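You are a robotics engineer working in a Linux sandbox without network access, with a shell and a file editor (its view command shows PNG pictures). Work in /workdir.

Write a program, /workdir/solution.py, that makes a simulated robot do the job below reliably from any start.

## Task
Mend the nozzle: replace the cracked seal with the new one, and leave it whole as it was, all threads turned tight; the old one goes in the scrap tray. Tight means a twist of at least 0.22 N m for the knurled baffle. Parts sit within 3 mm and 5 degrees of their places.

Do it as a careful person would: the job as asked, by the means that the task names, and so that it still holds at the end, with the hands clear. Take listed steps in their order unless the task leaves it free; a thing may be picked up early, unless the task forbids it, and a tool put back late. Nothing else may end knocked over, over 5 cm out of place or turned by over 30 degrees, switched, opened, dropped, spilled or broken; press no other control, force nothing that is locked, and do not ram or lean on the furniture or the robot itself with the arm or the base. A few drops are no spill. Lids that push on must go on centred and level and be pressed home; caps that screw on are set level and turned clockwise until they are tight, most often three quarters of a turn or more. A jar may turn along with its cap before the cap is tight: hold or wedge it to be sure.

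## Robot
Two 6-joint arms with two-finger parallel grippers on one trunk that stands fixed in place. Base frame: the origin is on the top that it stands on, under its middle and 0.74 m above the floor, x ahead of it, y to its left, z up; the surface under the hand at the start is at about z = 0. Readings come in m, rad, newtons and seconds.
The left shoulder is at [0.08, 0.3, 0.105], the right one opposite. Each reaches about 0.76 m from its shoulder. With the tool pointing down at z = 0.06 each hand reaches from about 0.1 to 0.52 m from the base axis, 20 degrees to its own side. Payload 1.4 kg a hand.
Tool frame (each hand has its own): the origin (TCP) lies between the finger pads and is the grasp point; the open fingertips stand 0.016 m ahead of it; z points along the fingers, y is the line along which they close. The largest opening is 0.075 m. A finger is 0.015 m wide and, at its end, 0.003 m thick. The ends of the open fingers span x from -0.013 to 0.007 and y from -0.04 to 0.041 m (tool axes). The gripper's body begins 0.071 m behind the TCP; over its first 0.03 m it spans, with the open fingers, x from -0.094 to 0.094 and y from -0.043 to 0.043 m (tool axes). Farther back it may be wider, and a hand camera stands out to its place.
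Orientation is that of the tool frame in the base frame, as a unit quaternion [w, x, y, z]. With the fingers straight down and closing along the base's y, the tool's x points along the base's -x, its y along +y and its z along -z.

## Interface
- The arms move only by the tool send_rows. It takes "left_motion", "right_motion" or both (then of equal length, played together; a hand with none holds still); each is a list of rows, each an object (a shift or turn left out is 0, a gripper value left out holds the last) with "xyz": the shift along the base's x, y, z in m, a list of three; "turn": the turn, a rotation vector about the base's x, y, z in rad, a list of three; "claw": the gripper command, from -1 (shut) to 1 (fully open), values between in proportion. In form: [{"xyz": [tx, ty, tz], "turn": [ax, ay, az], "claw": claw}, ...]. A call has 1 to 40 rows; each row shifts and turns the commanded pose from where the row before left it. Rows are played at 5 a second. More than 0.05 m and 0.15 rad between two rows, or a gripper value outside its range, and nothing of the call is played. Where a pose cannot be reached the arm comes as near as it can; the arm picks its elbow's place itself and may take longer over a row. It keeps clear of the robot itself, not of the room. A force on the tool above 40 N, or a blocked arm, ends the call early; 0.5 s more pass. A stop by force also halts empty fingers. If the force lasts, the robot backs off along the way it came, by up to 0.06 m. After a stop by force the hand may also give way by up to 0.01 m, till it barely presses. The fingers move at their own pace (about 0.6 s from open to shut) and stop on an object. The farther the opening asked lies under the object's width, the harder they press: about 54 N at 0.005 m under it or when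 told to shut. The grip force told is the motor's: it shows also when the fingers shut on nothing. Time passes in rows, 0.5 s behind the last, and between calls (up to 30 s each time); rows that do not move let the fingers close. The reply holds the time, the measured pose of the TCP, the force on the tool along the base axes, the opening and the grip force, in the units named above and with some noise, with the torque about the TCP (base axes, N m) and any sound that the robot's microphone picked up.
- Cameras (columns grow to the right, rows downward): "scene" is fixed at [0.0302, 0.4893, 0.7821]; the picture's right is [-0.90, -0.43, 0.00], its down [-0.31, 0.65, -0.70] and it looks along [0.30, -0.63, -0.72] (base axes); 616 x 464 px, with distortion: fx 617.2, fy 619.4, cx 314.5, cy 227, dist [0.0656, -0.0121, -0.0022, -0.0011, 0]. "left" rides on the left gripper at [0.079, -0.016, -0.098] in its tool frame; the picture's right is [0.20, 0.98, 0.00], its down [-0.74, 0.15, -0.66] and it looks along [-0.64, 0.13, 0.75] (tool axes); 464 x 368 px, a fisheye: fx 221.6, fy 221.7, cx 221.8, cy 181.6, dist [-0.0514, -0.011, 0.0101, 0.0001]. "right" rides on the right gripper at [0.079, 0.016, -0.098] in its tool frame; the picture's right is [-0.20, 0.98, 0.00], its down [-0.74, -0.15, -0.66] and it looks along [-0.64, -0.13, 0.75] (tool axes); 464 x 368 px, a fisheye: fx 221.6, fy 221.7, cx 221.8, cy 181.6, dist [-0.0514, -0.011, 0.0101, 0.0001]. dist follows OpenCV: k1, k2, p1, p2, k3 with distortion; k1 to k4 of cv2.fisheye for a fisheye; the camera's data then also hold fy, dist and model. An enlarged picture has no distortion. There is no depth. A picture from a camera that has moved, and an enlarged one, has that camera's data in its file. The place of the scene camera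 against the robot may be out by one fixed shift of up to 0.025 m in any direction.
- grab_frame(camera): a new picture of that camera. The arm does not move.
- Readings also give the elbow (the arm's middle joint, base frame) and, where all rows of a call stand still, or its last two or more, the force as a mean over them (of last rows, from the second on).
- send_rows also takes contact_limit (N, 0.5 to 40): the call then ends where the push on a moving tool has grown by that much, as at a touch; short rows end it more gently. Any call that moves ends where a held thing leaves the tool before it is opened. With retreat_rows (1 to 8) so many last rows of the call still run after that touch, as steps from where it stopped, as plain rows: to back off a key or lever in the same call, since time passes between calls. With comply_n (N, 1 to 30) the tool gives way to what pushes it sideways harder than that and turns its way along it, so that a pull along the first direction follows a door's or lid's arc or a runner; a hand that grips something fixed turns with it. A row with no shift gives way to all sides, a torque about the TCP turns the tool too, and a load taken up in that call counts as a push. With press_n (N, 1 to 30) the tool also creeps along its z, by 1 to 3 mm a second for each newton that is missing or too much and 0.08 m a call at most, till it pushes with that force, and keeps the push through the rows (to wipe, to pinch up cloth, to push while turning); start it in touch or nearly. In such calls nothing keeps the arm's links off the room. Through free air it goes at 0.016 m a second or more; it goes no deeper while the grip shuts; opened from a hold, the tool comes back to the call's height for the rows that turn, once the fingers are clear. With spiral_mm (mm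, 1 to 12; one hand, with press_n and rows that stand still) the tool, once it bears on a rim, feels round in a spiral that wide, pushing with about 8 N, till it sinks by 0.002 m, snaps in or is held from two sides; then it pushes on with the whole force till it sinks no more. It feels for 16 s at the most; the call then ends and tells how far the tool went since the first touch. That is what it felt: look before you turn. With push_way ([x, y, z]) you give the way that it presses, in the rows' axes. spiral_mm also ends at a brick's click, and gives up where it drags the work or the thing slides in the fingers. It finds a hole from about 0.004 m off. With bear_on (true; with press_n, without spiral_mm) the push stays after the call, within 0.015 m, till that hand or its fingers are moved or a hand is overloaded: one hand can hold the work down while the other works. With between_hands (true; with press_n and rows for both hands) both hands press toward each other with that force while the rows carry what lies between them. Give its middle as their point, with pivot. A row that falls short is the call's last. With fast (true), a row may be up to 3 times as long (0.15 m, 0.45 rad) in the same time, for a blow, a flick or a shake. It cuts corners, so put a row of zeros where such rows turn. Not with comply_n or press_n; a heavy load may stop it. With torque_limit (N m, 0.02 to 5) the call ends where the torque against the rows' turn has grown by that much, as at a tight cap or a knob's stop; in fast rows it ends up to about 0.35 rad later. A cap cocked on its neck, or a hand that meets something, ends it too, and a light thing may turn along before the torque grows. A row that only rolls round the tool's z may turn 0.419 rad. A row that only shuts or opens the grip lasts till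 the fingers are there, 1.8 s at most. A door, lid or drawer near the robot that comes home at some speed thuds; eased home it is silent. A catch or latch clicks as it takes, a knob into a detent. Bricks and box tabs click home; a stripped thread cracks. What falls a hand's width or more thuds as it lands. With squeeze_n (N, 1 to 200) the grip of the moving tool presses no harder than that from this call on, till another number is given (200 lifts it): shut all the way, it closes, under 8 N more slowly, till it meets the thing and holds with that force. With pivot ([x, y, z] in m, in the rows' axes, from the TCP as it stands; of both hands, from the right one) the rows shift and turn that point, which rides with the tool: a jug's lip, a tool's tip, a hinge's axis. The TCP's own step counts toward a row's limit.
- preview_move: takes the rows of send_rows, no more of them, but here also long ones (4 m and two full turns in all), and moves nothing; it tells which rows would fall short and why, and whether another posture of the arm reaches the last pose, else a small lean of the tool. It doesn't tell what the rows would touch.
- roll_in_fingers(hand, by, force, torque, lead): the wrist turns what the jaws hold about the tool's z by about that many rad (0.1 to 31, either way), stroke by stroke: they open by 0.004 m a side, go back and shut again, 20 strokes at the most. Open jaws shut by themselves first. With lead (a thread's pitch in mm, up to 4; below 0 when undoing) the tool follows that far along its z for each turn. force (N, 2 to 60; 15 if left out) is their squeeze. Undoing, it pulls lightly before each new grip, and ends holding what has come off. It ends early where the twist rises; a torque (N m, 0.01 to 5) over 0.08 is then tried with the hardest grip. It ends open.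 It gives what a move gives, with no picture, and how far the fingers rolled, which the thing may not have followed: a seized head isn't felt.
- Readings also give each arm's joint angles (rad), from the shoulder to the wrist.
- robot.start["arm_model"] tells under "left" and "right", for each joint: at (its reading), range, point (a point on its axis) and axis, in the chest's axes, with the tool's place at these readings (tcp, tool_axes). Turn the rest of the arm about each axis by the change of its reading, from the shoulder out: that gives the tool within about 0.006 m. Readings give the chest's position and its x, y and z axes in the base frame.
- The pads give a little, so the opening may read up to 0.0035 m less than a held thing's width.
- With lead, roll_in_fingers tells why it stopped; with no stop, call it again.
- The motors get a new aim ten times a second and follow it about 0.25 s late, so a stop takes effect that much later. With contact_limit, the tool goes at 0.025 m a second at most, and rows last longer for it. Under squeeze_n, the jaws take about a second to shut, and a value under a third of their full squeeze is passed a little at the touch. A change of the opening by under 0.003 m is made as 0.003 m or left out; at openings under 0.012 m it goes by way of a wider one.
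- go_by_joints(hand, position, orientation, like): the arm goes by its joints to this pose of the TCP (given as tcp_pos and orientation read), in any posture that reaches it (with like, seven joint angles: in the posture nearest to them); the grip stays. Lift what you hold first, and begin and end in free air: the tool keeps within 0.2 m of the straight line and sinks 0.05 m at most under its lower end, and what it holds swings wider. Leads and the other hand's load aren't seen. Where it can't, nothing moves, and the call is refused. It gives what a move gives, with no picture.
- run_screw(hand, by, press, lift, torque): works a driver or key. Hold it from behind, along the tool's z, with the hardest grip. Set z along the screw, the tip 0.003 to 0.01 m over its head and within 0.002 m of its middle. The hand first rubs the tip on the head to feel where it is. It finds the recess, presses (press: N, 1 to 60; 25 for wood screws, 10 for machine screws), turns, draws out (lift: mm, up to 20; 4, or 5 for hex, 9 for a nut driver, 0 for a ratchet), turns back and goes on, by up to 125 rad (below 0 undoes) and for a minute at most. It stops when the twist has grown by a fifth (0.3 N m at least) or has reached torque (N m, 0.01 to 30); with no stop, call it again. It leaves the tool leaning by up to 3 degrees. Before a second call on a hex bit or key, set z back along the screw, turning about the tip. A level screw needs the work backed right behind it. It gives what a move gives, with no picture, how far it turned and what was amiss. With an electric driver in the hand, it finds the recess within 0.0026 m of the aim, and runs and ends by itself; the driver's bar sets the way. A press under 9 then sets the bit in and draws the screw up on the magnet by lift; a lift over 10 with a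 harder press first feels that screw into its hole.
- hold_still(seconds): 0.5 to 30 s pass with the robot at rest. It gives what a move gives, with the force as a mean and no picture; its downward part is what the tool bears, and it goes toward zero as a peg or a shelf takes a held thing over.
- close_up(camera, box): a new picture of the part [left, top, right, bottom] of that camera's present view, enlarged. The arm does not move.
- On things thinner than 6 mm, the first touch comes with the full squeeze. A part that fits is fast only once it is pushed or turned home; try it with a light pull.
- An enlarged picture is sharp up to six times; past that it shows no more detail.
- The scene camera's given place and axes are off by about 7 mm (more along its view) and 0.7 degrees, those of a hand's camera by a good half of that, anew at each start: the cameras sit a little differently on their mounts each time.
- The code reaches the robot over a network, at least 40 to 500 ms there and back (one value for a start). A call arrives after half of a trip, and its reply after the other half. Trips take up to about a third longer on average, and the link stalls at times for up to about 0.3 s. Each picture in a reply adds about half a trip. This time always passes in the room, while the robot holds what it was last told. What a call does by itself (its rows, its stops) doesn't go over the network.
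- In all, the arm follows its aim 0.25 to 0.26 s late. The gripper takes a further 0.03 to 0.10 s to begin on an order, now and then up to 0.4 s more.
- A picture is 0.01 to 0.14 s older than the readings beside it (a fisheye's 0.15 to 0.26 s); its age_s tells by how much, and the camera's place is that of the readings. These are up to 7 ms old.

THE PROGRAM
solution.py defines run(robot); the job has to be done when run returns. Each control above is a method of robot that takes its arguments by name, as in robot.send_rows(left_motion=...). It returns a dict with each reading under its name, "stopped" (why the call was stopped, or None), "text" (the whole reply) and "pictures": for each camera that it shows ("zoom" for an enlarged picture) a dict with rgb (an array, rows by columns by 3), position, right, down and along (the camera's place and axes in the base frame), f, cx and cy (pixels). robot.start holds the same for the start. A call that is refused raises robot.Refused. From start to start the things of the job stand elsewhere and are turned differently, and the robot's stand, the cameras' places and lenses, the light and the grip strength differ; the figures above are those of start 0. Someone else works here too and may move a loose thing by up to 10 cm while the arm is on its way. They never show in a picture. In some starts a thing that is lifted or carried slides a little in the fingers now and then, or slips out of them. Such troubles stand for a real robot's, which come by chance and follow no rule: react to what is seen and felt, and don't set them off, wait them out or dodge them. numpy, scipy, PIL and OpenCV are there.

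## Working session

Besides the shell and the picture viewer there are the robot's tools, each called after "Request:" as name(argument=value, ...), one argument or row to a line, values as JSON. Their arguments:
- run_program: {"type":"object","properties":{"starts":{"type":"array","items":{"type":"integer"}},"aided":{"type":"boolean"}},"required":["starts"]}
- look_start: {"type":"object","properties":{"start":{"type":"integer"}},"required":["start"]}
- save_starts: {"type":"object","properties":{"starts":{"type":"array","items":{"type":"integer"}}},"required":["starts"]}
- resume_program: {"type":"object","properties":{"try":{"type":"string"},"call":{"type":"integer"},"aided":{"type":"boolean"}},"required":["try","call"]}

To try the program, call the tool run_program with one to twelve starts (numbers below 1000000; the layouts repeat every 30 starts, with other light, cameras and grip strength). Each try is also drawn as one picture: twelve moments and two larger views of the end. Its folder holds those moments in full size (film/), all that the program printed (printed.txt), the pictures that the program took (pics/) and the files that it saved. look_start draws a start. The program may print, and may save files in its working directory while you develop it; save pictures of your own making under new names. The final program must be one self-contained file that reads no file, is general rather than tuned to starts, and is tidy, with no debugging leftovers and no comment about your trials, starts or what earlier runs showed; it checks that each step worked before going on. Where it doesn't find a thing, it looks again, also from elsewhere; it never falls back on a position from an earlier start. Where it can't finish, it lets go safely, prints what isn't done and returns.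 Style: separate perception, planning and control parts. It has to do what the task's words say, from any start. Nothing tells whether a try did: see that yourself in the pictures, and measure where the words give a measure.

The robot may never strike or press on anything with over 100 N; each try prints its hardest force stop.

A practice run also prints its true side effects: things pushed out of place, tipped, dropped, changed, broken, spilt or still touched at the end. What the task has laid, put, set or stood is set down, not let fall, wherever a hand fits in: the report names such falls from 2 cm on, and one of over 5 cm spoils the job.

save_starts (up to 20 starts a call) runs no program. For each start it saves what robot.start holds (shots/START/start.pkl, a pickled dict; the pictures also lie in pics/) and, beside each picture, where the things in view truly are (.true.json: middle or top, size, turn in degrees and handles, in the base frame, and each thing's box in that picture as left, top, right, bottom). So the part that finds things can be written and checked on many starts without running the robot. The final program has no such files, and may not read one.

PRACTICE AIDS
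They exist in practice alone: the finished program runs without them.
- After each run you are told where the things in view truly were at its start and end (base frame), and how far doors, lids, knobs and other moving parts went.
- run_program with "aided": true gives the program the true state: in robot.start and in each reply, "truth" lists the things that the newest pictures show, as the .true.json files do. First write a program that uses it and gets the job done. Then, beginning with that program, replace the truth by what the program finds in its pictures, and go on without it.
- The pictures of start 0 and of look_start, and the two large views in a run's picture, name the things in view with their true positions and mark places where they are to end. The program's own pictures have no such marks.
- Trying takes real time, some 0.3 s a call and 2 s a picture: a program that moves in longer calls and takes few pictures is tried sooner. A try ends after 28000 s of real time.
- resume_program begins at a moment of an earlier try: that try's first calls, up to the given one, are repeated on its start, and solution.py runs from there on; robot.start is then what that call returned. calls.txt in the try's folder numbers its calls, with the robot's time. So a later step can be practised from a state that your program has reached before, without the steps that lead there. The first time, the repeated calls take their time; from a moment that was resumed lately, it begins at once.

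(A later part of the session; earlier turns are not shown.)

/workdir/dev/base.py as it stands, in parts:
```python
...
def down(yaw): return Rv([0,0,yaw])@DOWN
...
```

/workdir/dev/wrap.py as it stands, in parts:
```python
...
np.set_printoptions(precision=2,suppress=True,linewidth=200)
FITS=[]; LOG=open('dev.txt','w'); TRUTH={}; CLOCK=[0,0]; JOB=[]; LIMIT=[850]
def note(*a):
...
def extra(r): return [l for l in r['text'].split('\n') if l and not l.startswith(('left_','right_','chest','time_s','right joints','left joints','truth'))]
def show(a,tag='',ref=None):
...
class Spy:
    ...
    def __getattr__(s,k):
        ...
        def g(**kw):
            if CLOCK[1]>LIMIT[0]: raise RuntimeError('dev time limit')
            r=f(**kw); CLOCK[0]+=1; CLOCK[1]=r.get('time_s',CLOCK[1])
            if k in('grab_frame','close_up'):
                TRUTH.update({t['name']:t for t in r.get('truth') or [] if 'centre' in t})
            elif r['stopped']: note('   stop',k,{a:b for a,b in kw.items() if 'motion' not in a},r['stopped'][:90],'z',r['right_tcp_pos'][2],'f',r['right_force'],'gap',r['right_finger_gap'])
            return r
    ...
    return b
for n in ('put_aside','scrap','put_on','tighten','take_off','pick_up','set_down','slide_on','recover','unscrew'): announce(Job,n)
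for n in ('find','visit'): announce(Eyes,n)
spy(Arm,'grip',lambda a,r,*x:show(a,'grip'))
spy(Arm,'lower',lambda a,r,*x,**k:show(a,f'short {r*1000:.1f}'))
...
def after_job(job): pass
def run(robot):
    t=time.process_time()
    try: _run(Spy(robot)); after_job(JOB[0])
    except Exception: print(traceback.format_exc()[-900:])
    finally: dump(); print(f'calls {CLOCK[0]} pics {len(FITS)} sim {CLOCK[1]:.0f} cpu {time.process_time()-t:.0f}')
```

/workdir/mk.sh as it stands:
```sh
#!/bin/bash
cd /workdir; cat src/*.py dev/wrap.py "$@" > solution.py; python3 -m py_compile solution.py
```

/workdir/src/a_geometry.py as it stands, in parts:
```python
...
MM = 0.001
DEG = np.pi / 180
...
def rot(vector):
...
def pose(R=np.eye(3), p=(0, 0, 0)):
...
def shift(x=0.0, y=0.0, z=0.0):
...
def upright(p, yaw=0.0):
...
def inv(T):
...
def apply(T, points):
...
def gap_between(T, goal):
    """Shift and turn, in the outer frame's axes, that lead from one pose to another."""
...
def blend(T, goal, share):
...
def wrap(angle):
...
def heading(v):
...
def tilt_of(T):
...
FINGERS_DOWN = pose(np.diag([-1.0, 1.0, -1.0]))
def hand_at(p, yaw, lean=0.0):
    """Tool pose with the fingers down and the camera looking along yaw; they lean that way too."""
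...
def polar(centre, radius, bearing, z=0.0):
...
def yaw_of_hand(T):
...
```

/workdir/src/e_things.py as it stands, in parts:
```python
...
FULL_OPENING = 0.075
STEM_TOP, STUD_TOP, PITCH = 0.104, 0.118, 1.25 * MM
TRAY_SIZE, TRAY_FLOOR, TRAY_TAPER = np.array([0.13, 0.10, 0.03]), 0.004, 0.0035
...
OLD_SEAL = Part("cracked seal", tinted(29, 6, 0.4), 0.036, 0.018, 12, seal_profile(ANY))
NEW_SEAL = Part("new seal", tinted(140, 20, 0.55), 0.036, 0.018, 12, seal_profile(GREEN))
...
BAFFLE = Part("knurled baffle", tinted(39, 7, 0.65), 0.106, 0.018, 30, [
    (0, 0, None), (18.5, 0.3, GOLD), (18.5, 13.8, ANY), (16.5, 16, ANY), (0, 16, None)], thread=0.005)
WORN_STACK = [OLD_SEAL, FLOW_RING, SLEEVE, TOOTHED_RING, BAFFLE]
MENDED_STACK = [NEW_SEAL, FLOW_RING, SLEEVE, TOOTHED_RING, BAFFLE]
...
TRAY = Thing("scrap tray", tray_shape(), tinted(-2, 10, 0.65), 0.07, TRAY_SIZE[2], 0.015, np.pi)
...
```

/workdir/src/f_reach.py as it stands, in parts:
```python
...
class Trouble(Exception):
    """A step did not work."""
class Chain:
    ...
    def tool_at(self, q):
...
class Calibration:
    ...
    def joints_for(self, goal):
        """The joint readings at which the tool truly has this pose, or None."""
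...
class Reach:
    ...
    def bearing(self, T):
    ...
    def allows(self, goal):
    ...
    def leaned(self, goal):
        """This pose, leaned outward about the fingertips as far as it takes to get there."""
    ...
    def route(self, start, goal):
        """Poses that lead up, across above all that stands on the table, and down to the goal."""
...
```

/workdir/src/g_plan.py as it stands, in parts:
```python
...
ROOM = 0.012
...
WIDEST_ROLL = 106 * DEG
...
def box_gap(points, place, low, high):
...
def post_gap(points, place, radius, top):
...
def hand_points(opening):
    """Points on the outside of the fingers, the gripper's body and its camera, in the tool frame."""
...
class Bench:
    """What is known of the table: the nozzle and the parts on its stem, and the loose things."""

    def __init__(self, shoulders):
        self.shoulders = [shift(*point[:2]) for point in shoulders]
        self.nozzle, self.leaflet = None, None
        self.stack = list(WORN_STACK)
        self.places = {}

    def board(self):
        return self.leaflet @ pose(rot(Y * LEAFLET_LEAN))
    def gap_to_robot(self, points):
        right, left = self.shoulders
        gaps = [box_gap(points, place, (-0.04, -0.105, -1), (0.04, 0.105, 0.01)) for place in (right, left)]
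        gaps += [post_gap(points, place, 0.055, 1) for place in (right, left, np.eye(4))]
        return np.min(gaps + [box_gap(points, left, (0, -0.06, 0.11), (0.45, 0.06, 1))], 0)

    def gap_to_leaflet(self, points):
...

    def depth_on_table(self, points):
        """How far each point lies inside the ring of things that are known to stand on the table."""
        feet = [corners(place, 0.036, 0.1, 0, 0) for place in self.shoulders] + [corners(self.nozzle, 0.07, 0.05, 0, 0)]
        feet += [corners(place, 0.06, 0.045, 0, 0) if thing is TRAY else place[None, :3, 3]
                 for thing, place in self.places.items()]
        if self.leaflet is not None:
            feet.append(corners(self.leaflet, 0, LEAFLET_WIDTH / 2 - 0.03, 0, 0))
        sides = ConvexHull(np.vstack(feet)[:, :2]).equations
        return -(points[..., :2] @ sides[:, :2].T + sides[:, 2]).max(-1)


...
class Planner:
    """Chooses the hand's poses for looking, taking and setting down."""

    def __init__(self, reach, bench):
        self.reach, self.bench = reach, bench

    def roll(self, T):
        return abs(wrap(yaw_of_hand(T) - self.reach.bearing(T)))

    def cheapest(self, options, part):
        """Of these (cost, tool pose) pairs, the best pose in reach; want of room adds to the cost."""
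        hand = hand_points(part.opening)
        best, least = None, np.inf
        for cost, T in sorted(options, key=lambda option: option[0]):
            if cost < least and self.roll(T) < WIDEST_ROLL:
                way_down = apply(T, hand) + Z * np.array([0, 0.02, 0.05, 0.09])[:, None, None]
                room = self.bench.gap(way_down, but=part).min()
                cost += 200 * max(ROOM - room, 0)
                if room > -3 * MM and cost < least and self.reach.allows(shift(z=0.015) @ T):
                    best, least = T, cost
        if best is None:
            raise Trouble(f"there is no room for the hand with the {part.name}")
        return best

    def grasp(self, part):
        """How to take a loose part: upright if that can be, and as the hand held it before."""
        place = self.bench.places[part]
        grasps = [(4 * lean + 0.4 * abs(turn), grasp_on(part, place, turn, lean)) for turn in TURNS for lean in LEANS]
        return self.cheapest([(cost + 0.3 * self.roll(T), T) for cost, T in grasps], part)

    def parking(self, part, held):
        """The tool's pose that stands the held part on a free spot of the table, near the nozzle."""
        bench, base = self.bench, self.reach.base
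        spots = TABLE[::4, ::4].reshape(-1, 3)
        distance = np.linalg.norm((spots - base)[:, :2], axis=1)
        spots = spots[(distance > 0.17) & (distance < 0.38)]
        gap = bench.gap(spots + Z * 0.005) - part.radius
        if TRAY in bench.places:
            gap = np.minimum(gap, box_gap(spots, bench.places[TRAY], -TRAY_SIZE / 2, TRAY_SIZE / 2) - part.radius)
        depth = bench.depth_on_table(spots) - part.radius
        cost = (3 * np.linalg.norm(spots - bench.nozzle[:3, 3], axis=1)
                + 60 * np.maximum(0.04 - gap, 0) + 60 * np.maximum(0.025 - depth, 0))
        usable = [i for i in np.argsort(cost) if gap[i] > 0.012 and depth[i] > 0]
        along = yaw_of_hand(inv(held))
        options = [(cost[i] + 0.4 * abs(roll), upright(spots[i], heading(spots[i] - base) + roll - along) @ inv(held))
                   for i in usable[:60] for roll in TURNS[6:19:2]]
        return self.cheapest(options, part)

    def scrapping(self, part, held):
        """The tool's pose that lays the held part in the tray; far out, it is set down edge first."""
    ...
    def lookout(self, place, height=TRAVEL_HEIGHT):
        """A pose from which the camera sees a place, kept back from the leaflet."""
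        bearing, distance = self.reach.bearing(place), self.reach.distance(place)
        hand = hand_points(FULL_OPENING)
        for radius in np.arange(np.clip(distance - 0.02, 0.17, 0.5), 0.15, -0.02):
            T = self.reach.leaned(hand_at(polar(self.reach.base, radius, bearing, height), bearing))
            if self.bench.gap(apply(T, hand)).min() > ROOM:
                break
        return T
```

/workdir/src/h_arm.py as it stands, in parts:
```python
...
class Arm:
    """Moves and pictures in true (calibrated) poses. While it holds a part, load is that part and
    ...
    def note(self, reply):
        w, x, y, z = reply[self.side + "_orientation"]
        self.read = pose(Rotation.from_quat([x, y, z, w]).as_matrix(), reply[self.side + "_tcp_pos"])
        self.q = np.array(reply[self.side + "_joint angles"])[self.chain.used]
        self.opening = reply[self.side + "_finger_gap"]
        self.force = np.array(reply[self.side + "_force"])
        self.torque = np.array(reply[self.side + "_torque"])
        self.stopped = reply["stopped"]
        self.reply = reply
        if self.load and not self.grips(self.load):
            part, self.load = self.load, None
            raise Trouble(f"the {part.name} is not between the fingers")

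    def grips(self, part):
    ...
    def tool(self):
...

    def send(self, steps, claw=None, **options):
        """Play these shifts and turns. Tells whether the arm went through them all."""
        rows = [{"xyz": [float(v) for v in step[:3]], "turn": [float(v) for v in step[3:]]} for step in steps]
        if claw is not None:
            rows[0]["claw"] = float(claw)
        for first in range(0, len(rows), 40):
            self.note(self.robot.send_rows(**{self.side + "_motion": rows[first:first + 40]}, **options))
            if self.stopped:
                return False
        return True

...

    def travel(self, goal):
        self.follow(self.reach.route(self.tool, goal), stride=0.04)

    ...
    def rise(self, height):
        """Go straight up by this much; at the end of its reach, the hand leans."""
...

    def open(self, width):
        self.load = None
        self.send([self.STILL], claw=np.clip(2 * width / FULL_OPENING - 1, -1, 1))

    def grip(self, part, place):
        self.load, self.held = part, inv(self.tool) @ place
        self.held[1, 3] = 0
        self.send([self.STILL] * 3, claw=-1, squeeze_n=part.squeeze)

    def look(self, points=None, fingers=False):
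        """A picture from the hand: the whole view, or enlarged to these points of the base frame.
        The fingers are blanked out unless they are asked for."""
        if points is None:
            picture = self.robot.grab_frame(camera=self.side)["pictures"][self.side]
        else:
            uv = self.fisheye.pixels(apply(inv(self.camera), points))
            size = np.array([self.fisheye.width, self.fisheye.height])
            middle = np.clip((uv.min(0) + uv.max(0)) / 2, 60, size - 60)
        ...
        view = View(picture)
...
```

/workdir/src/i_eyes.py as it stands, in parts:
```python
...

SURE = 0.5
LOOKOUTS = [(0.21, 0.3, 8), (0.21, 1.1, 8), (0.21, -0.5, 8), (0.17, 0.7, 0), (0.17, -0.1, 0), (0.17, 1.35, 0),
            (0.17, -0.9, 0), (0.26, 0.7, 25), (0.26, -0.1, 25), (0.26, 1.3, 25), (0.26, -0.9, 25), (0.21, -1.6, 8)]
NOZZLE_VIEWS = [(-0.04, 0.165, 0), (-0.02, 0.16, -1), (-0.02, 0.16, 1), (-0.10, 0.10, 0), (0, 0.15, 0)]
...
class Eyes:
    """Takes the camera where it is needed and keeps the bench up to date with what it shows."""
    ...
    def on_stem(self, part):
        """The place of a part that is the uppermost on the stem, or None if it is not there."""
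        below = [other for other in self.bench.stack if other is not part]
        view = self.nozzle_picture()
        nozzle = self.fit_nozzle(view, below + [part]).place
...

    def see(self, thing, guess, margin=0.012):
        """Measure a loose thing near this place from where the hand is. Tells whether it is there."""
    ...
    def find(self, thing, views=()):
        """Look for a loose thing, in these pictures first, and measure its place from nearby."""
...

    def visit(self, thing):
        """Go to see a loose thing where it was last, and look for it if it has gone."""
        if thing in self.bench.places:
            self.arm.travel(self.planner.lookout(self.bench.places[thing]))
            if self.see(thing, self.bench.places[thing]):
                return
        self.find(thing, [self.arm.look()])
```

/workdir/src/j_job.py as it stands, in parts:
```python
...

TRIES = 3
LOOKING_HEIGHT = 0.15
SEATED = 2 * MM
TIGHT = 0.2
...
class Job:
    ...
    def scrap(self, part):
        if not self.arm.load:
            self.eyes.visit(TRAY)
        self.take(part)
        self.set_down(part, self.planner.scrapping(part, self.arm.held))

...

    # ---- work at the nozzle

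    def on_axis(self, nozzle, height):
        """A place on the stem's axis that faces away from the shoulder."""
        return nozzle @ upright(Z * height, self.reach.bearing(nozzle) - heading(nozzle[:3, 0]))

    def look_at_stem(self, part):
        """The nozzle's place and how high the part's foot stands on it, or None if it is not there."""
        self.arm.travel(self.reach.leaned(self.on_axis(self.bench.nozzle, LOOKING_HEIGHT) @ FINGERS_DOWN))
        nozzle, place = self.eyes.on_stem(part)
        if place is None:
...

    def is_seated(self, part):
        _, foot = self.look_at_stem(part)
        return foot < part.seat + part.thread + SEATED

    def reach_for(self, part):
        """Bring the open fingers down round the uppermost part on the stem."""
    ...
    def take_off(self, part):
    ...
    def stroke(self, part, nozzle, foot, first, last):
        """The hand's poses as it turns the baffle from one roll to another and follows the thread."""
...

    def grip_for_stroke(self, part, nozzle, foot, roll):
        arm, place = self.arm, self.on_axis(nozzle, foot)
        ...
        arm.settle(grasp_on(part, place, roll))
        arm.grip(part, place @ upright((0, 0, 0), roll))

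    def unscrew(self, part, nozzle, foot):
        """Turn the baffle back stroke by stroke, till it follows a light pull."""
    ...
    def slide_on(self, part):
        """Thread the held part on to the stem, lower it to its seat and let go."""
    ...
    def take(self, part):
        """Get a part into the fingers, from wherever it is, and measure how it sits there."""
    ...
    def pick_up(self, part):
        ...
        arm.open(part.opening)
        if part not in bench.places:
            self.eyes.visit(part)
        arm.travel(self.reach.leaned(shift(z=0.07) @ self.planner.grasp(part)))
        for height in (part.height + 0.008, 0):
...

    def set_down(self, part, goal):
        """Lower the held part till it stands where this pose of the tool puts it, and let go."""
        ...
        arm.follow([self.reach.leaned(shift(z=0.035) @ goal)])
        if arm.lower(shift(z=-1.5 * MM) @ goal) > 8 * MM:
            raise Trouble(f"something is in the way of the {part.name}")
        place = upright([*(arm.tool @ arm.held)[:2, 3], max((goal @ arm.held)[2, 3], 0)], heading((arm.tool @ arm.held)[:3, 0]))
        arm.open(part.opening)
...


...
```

```bash
cd /workdir && cat > tmp/ed.py <<'E'
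def sub(f,a,b):
    f='/workdir/src/'+f if not f.startswith('dev/') else '/workdir/'+f
    s=open(f).read(); assert s.count(a)==1,(f,a[:60],s.count(a)); open(f,'w').write(s.replace(a,b))
def between(f,a,b,new):
    """replace from the start of a up to (not including) b"""
    f='/workdir/src/'+f if not f.startswith('dev/') else '/workdir/'+f
    s=open(f).read(); assert s.count(a)==1,(f,a[:60],s.count(a)); i=s.index(a); j=s.index(b,i+1) if b else len(s)
    open(f,'w').write(s[:i]+new+s[j:])
E
cat > tmp/e1.py <<'E'
exec(open('/workdir/tmp/ed.py').read())
# ---- arm
sub('h_arm.py','self.stopped = reply["stopped"]\n','self.refused = "out of reach" in reply["text"]\n        self.stopped = bool(reply["stopped"]) or self.refused\n')
between('h_arm.py','    def send(self','    def travel(','''    def motion(self, steps, **more):
        rows = [{"xyz": [float(v) for v in step[:3]], "turn": [float(v) for v in step[3:]], **more} for step in steps]
        return {self.side + "_motion": rows}

    def steps_through(self, path, stride, swing):
        """The shifts and turns, in the readings' terms, that lead through these poses."""
        steps, here, last = [], self.tool, self.read
        for goal in path:
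            d = gap_between(here, goal)
            n = int(np.ceil(max(np.linalg.norm(d[:3]) / stride, np.linalg.norm(d[3:]) / swing) - 1e-6))
            for k in range(1, n + 1):
                q = self.calibration.joints_for(blend(here, goal, k / n))
                if q is None:
                    raise Trouble("a place is out of the arm's reach")
                steps.append(gap_between(last, self.chain.tool_at(q)))
                last = self.chain.tool_at(q)
            here = goal
        return steps

    def may_go(self, goal):
        """Whether the way to a pose keeps clear of the robot's body and its other arm."""
        steps = self.steps_through(self.reach.route(self.tool, goal)[::-3][::-1], 0.3, 1.0)
        return "fall short" not in self.robot.preview_move(**self.motion(steps or [self.STILL]))["text"]

    def follow(self, path, stride=0.03, swing=0.13, fast=False, **limits):
        """Go through these poses in straight lines. Tells whether no limit stopped the arm."""
        steps = self.steps_through(path, stride, swing) + [self.STILL]
        for first in range(0, len(steps), 40):
            self.note(self.robot.send_rows(**self.motion(steps[first:first + 40]), fast=fast, **limits))
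            if self.refused or self.stopped and not limits:
                raise Trouble("the arm was stopped on its way")
            if self.stopped:
                return False
        return True

''')
between('h_arm.py','    def open(self','    def look(','''    def open(self, width):
        self.load = None
        self.note(self.robot.send_rows(**self.motion([self.STILL], claw=min(2 * width / FULL_OPENING - 1, 1))))

    def grip(self, part, place, squeeze=None):
        """Shut the fingers on a part that lies at this place."""
        for _ in range(3):
            self.note(self.robot.send_rows(**self.motion([self.STILL] * 3, claw=-1), squeeze_n=squeeze or part.squeeze))
            if self.opening < 2 * part.radius + MM:
                break
        if not self.grips(part):
            raise Trouble(f"the fingers did not get hold of the {part.name}")
        self.load, self.held = part, inv(self.tool) @ place
        self.held[1, 3] = 0

''')
# ---- planner
sub('g_plan.py','''        gaps += [post_gap(points, place, 0.055, 1) for place in (right, left, np.eye(4))]
        return np.min(gaps + [box_gap(points, left, (0, -0.06, 0.11), (0.45, 0.06, 1))], 0)
''','''        return np.min(gaps + [post_gap(points, place, 0.055, 1) for place in (right, left, np.eye(4))], 0)
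''')
sub('g_plan.py','''    """Chooses the hand's poses for looking, taking and setting down."""

    def __init__(self, reach, bench):
        self.reach, self.bench = reach, bench
''','''    """Chooses the hand's poses for looking, taking and setting down. may_go tells whether the robot
    would let the arm go to a pose."""

    def __init__(self, reach, bench, may_go):
        self.reach, self.bench, self.may_go = reach, bench, may_go
''')
between('g_plan.py','        hand = hand_points(part.opening)\n        best','    def grasp(','''        hand, roomy = hand_points(part.opening), []
        for cost, T in options:
            if self.roll(T) < WIDEST_ROLL:
                way_down = apply(T, hand) + Z * np.array([0, 0.02, 0.05, 0.09])[:, None, None]
                room = self.bench.gap(way_down, but=part).min()
                if room > -3 * MM:
                    roomy.append((cost + 200 * max(ROOM - room, 0), T))
        in_reach = (T for _, T in sorted(roomy, key=lambda option: option[0]) if self.reach.allows(shift(z=0.015) @ T))
        for T in itertools.islice(in_reach, 60):
            if self.may_go(T):
                return T
        raise Trouble(f"there is no room for the hand with the {part.name}")

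''')
sub('g_plan.py','if self.bench.gap(apply(T, hand)).min() > ROOM:','if self.bench.gap(apply(T, hand)).min() > ROOM and self.may_go(T):')
sub('g_plan.py','''        self.places = {}
''','''        self.places = {}
        self.barred = []
''')
sub('g_plan.py','''        depth = bench.depth_on_table(spots) - part.radius
''','''        for spot in bench.barred:
            gap = np.minimum(gap, np.linalg.norm((spots - spot)[:, :2], axis=1) - 0.05 - part.radius)
        depth = bench.depth_on_table(spots) - part.radius
''')
sub('g_plan.py','''    """What is known of the table: the nozzle and the parts on its stem, and the loose things."""''','''    """What is known of the table: the nozzle and the parts on its stem, the places of the loose things,
    and spots where something unseen was in the way."""''')
# ---- job
between('j_job.py','TRIES = 3','    # ---- work at the nozzle','''TRIES = 4
LOOKING_HEIGHT = 0.15
SEATED = 2 * MM
STROKE, MOST_STROKES = 1.9, 12
BINDING, TIGHT = 0.2, 0.5  # N m as the wrist reads them, its own friction of some 0.1 N m included


class Job:
    """Takes the nozzle apart, scraps the cracked seal and builds the nozzle up with the new one."""

    def __init__(self, robot):
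        self.arm, self.idle_arm = Arm(robot, "right"), Arm(robot, "left")
        self.reach = self.arm.reach
        self.bench = Bench([self.arm.chain.base, self.idle_arm.chain.base])
        self.planner = Planner(self.reach, self.bench, self.arm.may_go)
        self.eyes = Eyes(self.arm, self.bench, self.planner)
        self.steps = [("make room for the working arm", self.make_room, None),
                      ("find the things", self.eyes.survey, None),
                      ("bring the new seal within easy reach", self.bring_near, NEW_SEAL),
                      *((f"take off the {part.name}", self.put_aside, part) for part in WORN_STACK[:0:-1]),
                      ("put the cracked seal in the scrap tray", self.scrap, OLD_SEAL),
                      *((f"put on the {part.name}", self.put_on, part) for part in MENDED_STACK),
                      ("turn the baffle tight", self.tighten, BAFFLE),
                      ("see that the cracked seal is still in the tray", self.scrap, OLD_SEAL)]

    def run(self):
        """Work through the steps; one that does not work is begun again from what is seen then."""
        while self.steps:
            name, step, part = self.steps[0]
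            for attempt in range(TRIES):
                try:
                    if attempt:
                        self.get_clear(part)
                    step(part) if part else step()
                    break
                except Trouble as trouble:
                    print(f"Trying to {name}: {trouble}.")
            else:
                raise Trouble(f"no way was found to {name}")
            self.steps.pop(0)

    def get_clear(self, part):
        arm = self.arm
        if arm.load and arm.load in self.bench.stack or part and not arm.load:
            arm.open(part.opening)
        arm.rise(max(LOOKING_HEIGHT - arm.tool[2, 3], 0.002))

    def withdraw(self):
        """Set down what is still held, and draw the hand back from the work."""
        arm = self.arm
        self.get_clear(arm.load)
        if arm.load:
            self.set_down(arm.load, self.planner.parking(arm.load, arm.held))
        arm.travel(self.reach.leaned(hand_at(polar(self.reach.base, 0.2, 0, 0.19), 0)))

    # ---- the steps

    def make_room(self):
        """Draw the idle hand in and swing it round to the side; it stops where it touches anything."""
        arm = self.idle_arm
        bearings = np.linspace(0, 1.6, 9)
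        path = [hand_at(polar(arm.chain.base, 0.17, bearing, 0.14), bearing) for bearing in bearings]
        arm.follow(path + [hand_at(polar(arm.chain.base, 0.22, bearings[-1], 0.14), bearings[-1])], stride=0.02)

    def bring_near(self, part):
        if not self.arm.load:
            self.eyes.locate(part)
        if self.arm.load or tilt_of(self.planner.grasp(part) @ FINGERS_DOWN) > 4 * DEG:
            self.put_aside(part)

    def put_aside(self, part):
        self.take(part)
        self.set_down(part, self.planner.parking(part, self.arm.held))

    def scrap(self, part):
        arm, bench = self.arm, self.bench
        if not arm.load:
            self.eyes.visit(TRAY)
            if part in bench.places and not self.eyes.see(part, bench.places[part]):
                del bench.places[part]
            self.eyes.locate(part)
        if not bench.in_tray(part):
            self.take(part)
            self.eyes.visit(TRAY)
            self.set_down(part, self.planner.scrapping(part, arm.held))
            if not (self.eyes.see(TRAY, bench.places[TRAY]) and bench.in_tray(part)):
                raise Trouble(f"the {part.name} is not in the tray")

    def put_on(self, part):
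        if not self.arm.load:
            self.eyes.locate(part)
        if part not in self.bench.stack or not self.is_seated(part, part.thread):
            self.take(part)
            if tilt_of(FINGERS_DOWN @ self.arm.held) > 7 * DEG:
                self.put_aside(part)
                self.take(part)
            self.slide_on(part)
            if not self.is_seated(part, part.thread):
                raise Trouble(f"the {part.name} is not on its seat")

    def tighten(self, part):
        """Screw the baffle down stroke by stroke till it binds, and then turn it tight."""
        arm = self.arm
        self.put_on(part)
        nozzle, foot = self.reach_for(part)
        for _ in range(MOST_STROKES):
            self.grip_for_stroke(part, nozzle, foot, STROKE)
            free = arm.follow(self.stroke(part, nozzle, foot, STROKE, -STROKE), torque_limit=BINDING)
            show(arm, "stroke", nozzle[:3, 3])
            turned = STROKE - wrap(yaw_of_hand(arm.tool) - self.reach.bearing(nozzle))
            foot = max(foot - PITCH * turned / (2 * np.pi), part.seat)
            arm.open(part.opening)
            if (not free or foot == part.seat) and self.nip_up(part, nozzle, foot):
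                break
        else:
            raise Trouble(f"the {part.name} does not go tight")
        if not self.is_seated(part):
            self.put_aside(part)
            raise Trouble(f"the {part.name} went tight above its seat")

    def nip_up(self, part, nozzle, foot):
        """Turn the baffle on in small steps. Tells whether the twist twice in a row was enough."""
        arm, twists = self.arm, [0.0]
        self.grip_for_stroke(part, nozzle, foot, 0.4, squeeze=45)
        while len(twists) < 20 and min(twists[-2:]) < TIGHT and (len(twists) < 8 or twists[-1] > BINDING):
            arm.follow([arm.tool @ pose(rot(Z * 0.04))])
            twists.append(arm.torque[2])
        note("   twists", np.array(twists))
        arm.open(part.opening)
        return min(twists[-2:]) >= TIGHT

''')
sub('j_job.py','''    def is_seated(self, part):
        _, foot = self.look_at_stem(part)
        return foot < part.seat + part.thread + SEATED
''','''    def is_seated(self, part, unscrewed=0.0):
        _, foot = self.look_at_stem(part)
        return foot < part.seat + unscrewed + SEATED
''')
sub('j_job.py','''    def grip_for_stroke(self, part, nozzle, foot, roll):''','''    def grip_for_stroke(self, part, nozzle, foot, roll, squeeze=None):''')
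sub('j_job.py','''place @ upright((0, 0, 0), roll))

    def unscrew''','''place @ upright((0, 0, 0), roll), squeeze)

    def unscrew''')
sub('j_job.py','''        if not self.arm.load:
            self.take_off(part) if''','''        if not self.arm.load:
            self.eyes.locate(part)
            self.take_off(part) if''')
sub('j_job.py','''        if part not in bench.places:
            self.eyes.visit(part)
        arm.travel(self.reach.leaned(shift(z=0.07)''','''        arm.travel(self.reach.leaned(shift(z=0.07)''')
sub('j_job.py','''> 8 * MM:
            raise''','''> 8 * MM:
            self.bench.barred.append((goal @ arm.held)[:3, 3])
            raise''')
between('j_job.py','def run(robot):',None,'''def run(robot):
    job = Job(robot)
    try:
        job.run()
        print("The nozzle is mended.")
    except (Trouble, robot.Refused) as trouble:
        print(f"Stopped: {trouble}. Not done: {'; '.join(name for name, _, _ in job.steps)}.")
    try:
        job.withdraw()
    except (Trouble, robot.Refused) as trouble:
        print(f"The hand could not be drawn back: {trouble}.")
''')
sub('g_plan.py','''    def depth_on_table(''','''    def in_tray(self, part):
        if part not in self.places:
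            return False
        middle = (inv(self.places[TRAY]) @ self.places[part] @ shift(z=part.height / 2))[:3, 3]
        return np.all(abs(middle[:2]) < TRAY_SIZE[:2] / 2 - 0.02) and middle[2] < TRAY_FLOOR + part.height + 0.003

    def depth_on_table(''')
# ---- eyes
between('i_eyes.py','    def visit(self',None,'''    def visit(self, thing):
        """Go to see a loose thing where it was last, and look for it if it has gone."""
        if thing in self.bench.places:
            self.arm.travel(self.planner.lookout(self.bench.places[thing]))
            if self.see(thing, self.bench.places[thing]):
                return
        self.find(thing, [self.arm.look()])

    def locate(self, part):
        """Look for a part whose place is not known: on the stem, and else on the table."""
        bench = self.bench
        if part not in bench.stack and part not in bench.places:
            views = [self.arm.look()]
            if self.on_stem(part)[1] is None:
                self.find(part, views + [self.arm.look()])
            else:
                bench.stack.append(part)

''')
sub('i_eyes.py','''        """The place of a part that is the uppermost on the stem, or None if it is not there."""
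        below = [other for other in self.bench.stack if other is not part]
''','''        """Go to look at the stem: the nozzle's place, and this part's as the uppermost on it or None."""
        below = [other for other in self.bench.stack if other is not part]
        self.arm.travel(self.reach.leaned(self.planner.on_axis(self.bench.nozzle, LOOKING_HEIGHT) @ FINGERS_DOWN))
''')
sub('i_eyes.py','SURE = 0.5\n','SURE = 0.5\nLOOKING_HEIGHT = 0.15\n')
sub('j_job.py','LOOKING_HEIGHT = 0.15\n','')
between('j_job.py','    def on_axis(self','    def look_at_stem','')
sub('j_job.py','''        self.arm.travel(self.reach.leaned(self.on_axis(self.bench.nozzle, LOOKING_HEIGHT) @ FINGERS_DOWN))
''','')
s=open('/workdir/src/j_job.py').read().replace('self.on_axis(','self.planner.on_axis('); open('/workdir/src/j_job.py','w').write(s)
sub('g_plan.py','''    def cheapest(self''','''    def on_axis(self, nozzle, height):
        """A place on the stem's axis that faces away from the shoulder."""
        return nozzle @ upright(Z * height, self.reach.bearing(nozzle) - heading(nozzle[:3, 0]))

    def cheapest(self''')
# ---- dev
sub('dev/wrap.py',"""            elif r['stopped']: note""","""            elif k=='preview_move':
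                if 'fall short' in r['text']: note('   preview',r['text'][28:90])
            elif extra(r) and not r['stopped']: note('   text',[e[:160] for e in extra(r)])
            elif r['stopped']: note""")
sub('dev/wrap.py',"r['stopped'][:90],","[e[:60] for e in extra(r)],")
sub('dev/wrap.py',"'recover','unscrew'","'get_clear','unscrew','withdraw'")
sub('dev/wrap.py',"('find','visit')","('find',)")
sub('dev/wrap.py',"lambda a,r,*x:show(a,'grip')","lambda a,r,*x,**k:show(a,'grip')")
sub('dev/wrap.py',"LIMIT=[850]","LIMIT=[1100]")
E
python3 tmp/e1.py; cat > dev/t1.py <<'E'
def after_job(job):
    if job.steps: return
    LIMIT[0]+=300
    a=job.arm; part=BAFFLE; nozzle,foot=job.reach_for(part)
    job.grip_for_stroke(part,nozzle,foot,-0.3,50); tw=[]
    for k in range(16):
        a.follow([a.tool@pose(rot(-Z*0.03))]); tw.append(-a.torque[2])
    print('breakaway',np.array(tw))
    a.open(.06); a.rise(.03)
E
./mk.sh dev/t1.py; grep -n "\.send(" src/*.py; python3 - <<'E'
import pickle
s=pickle.load(open('/workdir/shots/0/start.pkl','rb')); print([k for k in s], s['stopped'], s['text'][:80])
E
```

```text
['stopped', 'text', 'time_s', 'left_tcp_pos', 'left_orientation', 'left_force', 'left_torque', 'left_finger_gap', 'left_grasp_force', 'left_joint angles', 'left_elbow', 'right_tcp_pos', 'right_orientation', 'right_force', 'right_torque', 'right_finger_gap', 'right_grasp_force', 'right_joint angles', 'right_elbow', 'chest position', 'chest axes', 'pictures', 'arm_model'] None time_s: 0.0
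left_tcp_pos: [0.3996, 0.2963, 0.1281]
left_orientation: [0.004, -0.
```

```bash
cd /workdir && cat > tmp/e2.py <<'E'
exec(open('/workdir/tmp/ed.py').read())
between('j_job.py','    def make_room','    def bring_near','''    def make_room(self):
        """Draw the idle hand in close to its shoulder, and swing it round to the side."""
        arm = self.idle_arm
        places = [(0.17, bearing) for bearing in np.linspace(0, 1.6, 9)] + [(0.22, 1.6)]
        path = [hand_at(polar(arm.chain.base, radius, bearing, 0.14), bearing) for radius, bearing in places]
        try:
            arm.follow(path, stride=0.02)
        except Trouble as trouble:
            print(f"The idle arm stays where it has got to: {trouble}.")

''')
E
python3 tmp/e2.py; ./mk.sh dev/t1.py
```

```text
(no output)
```

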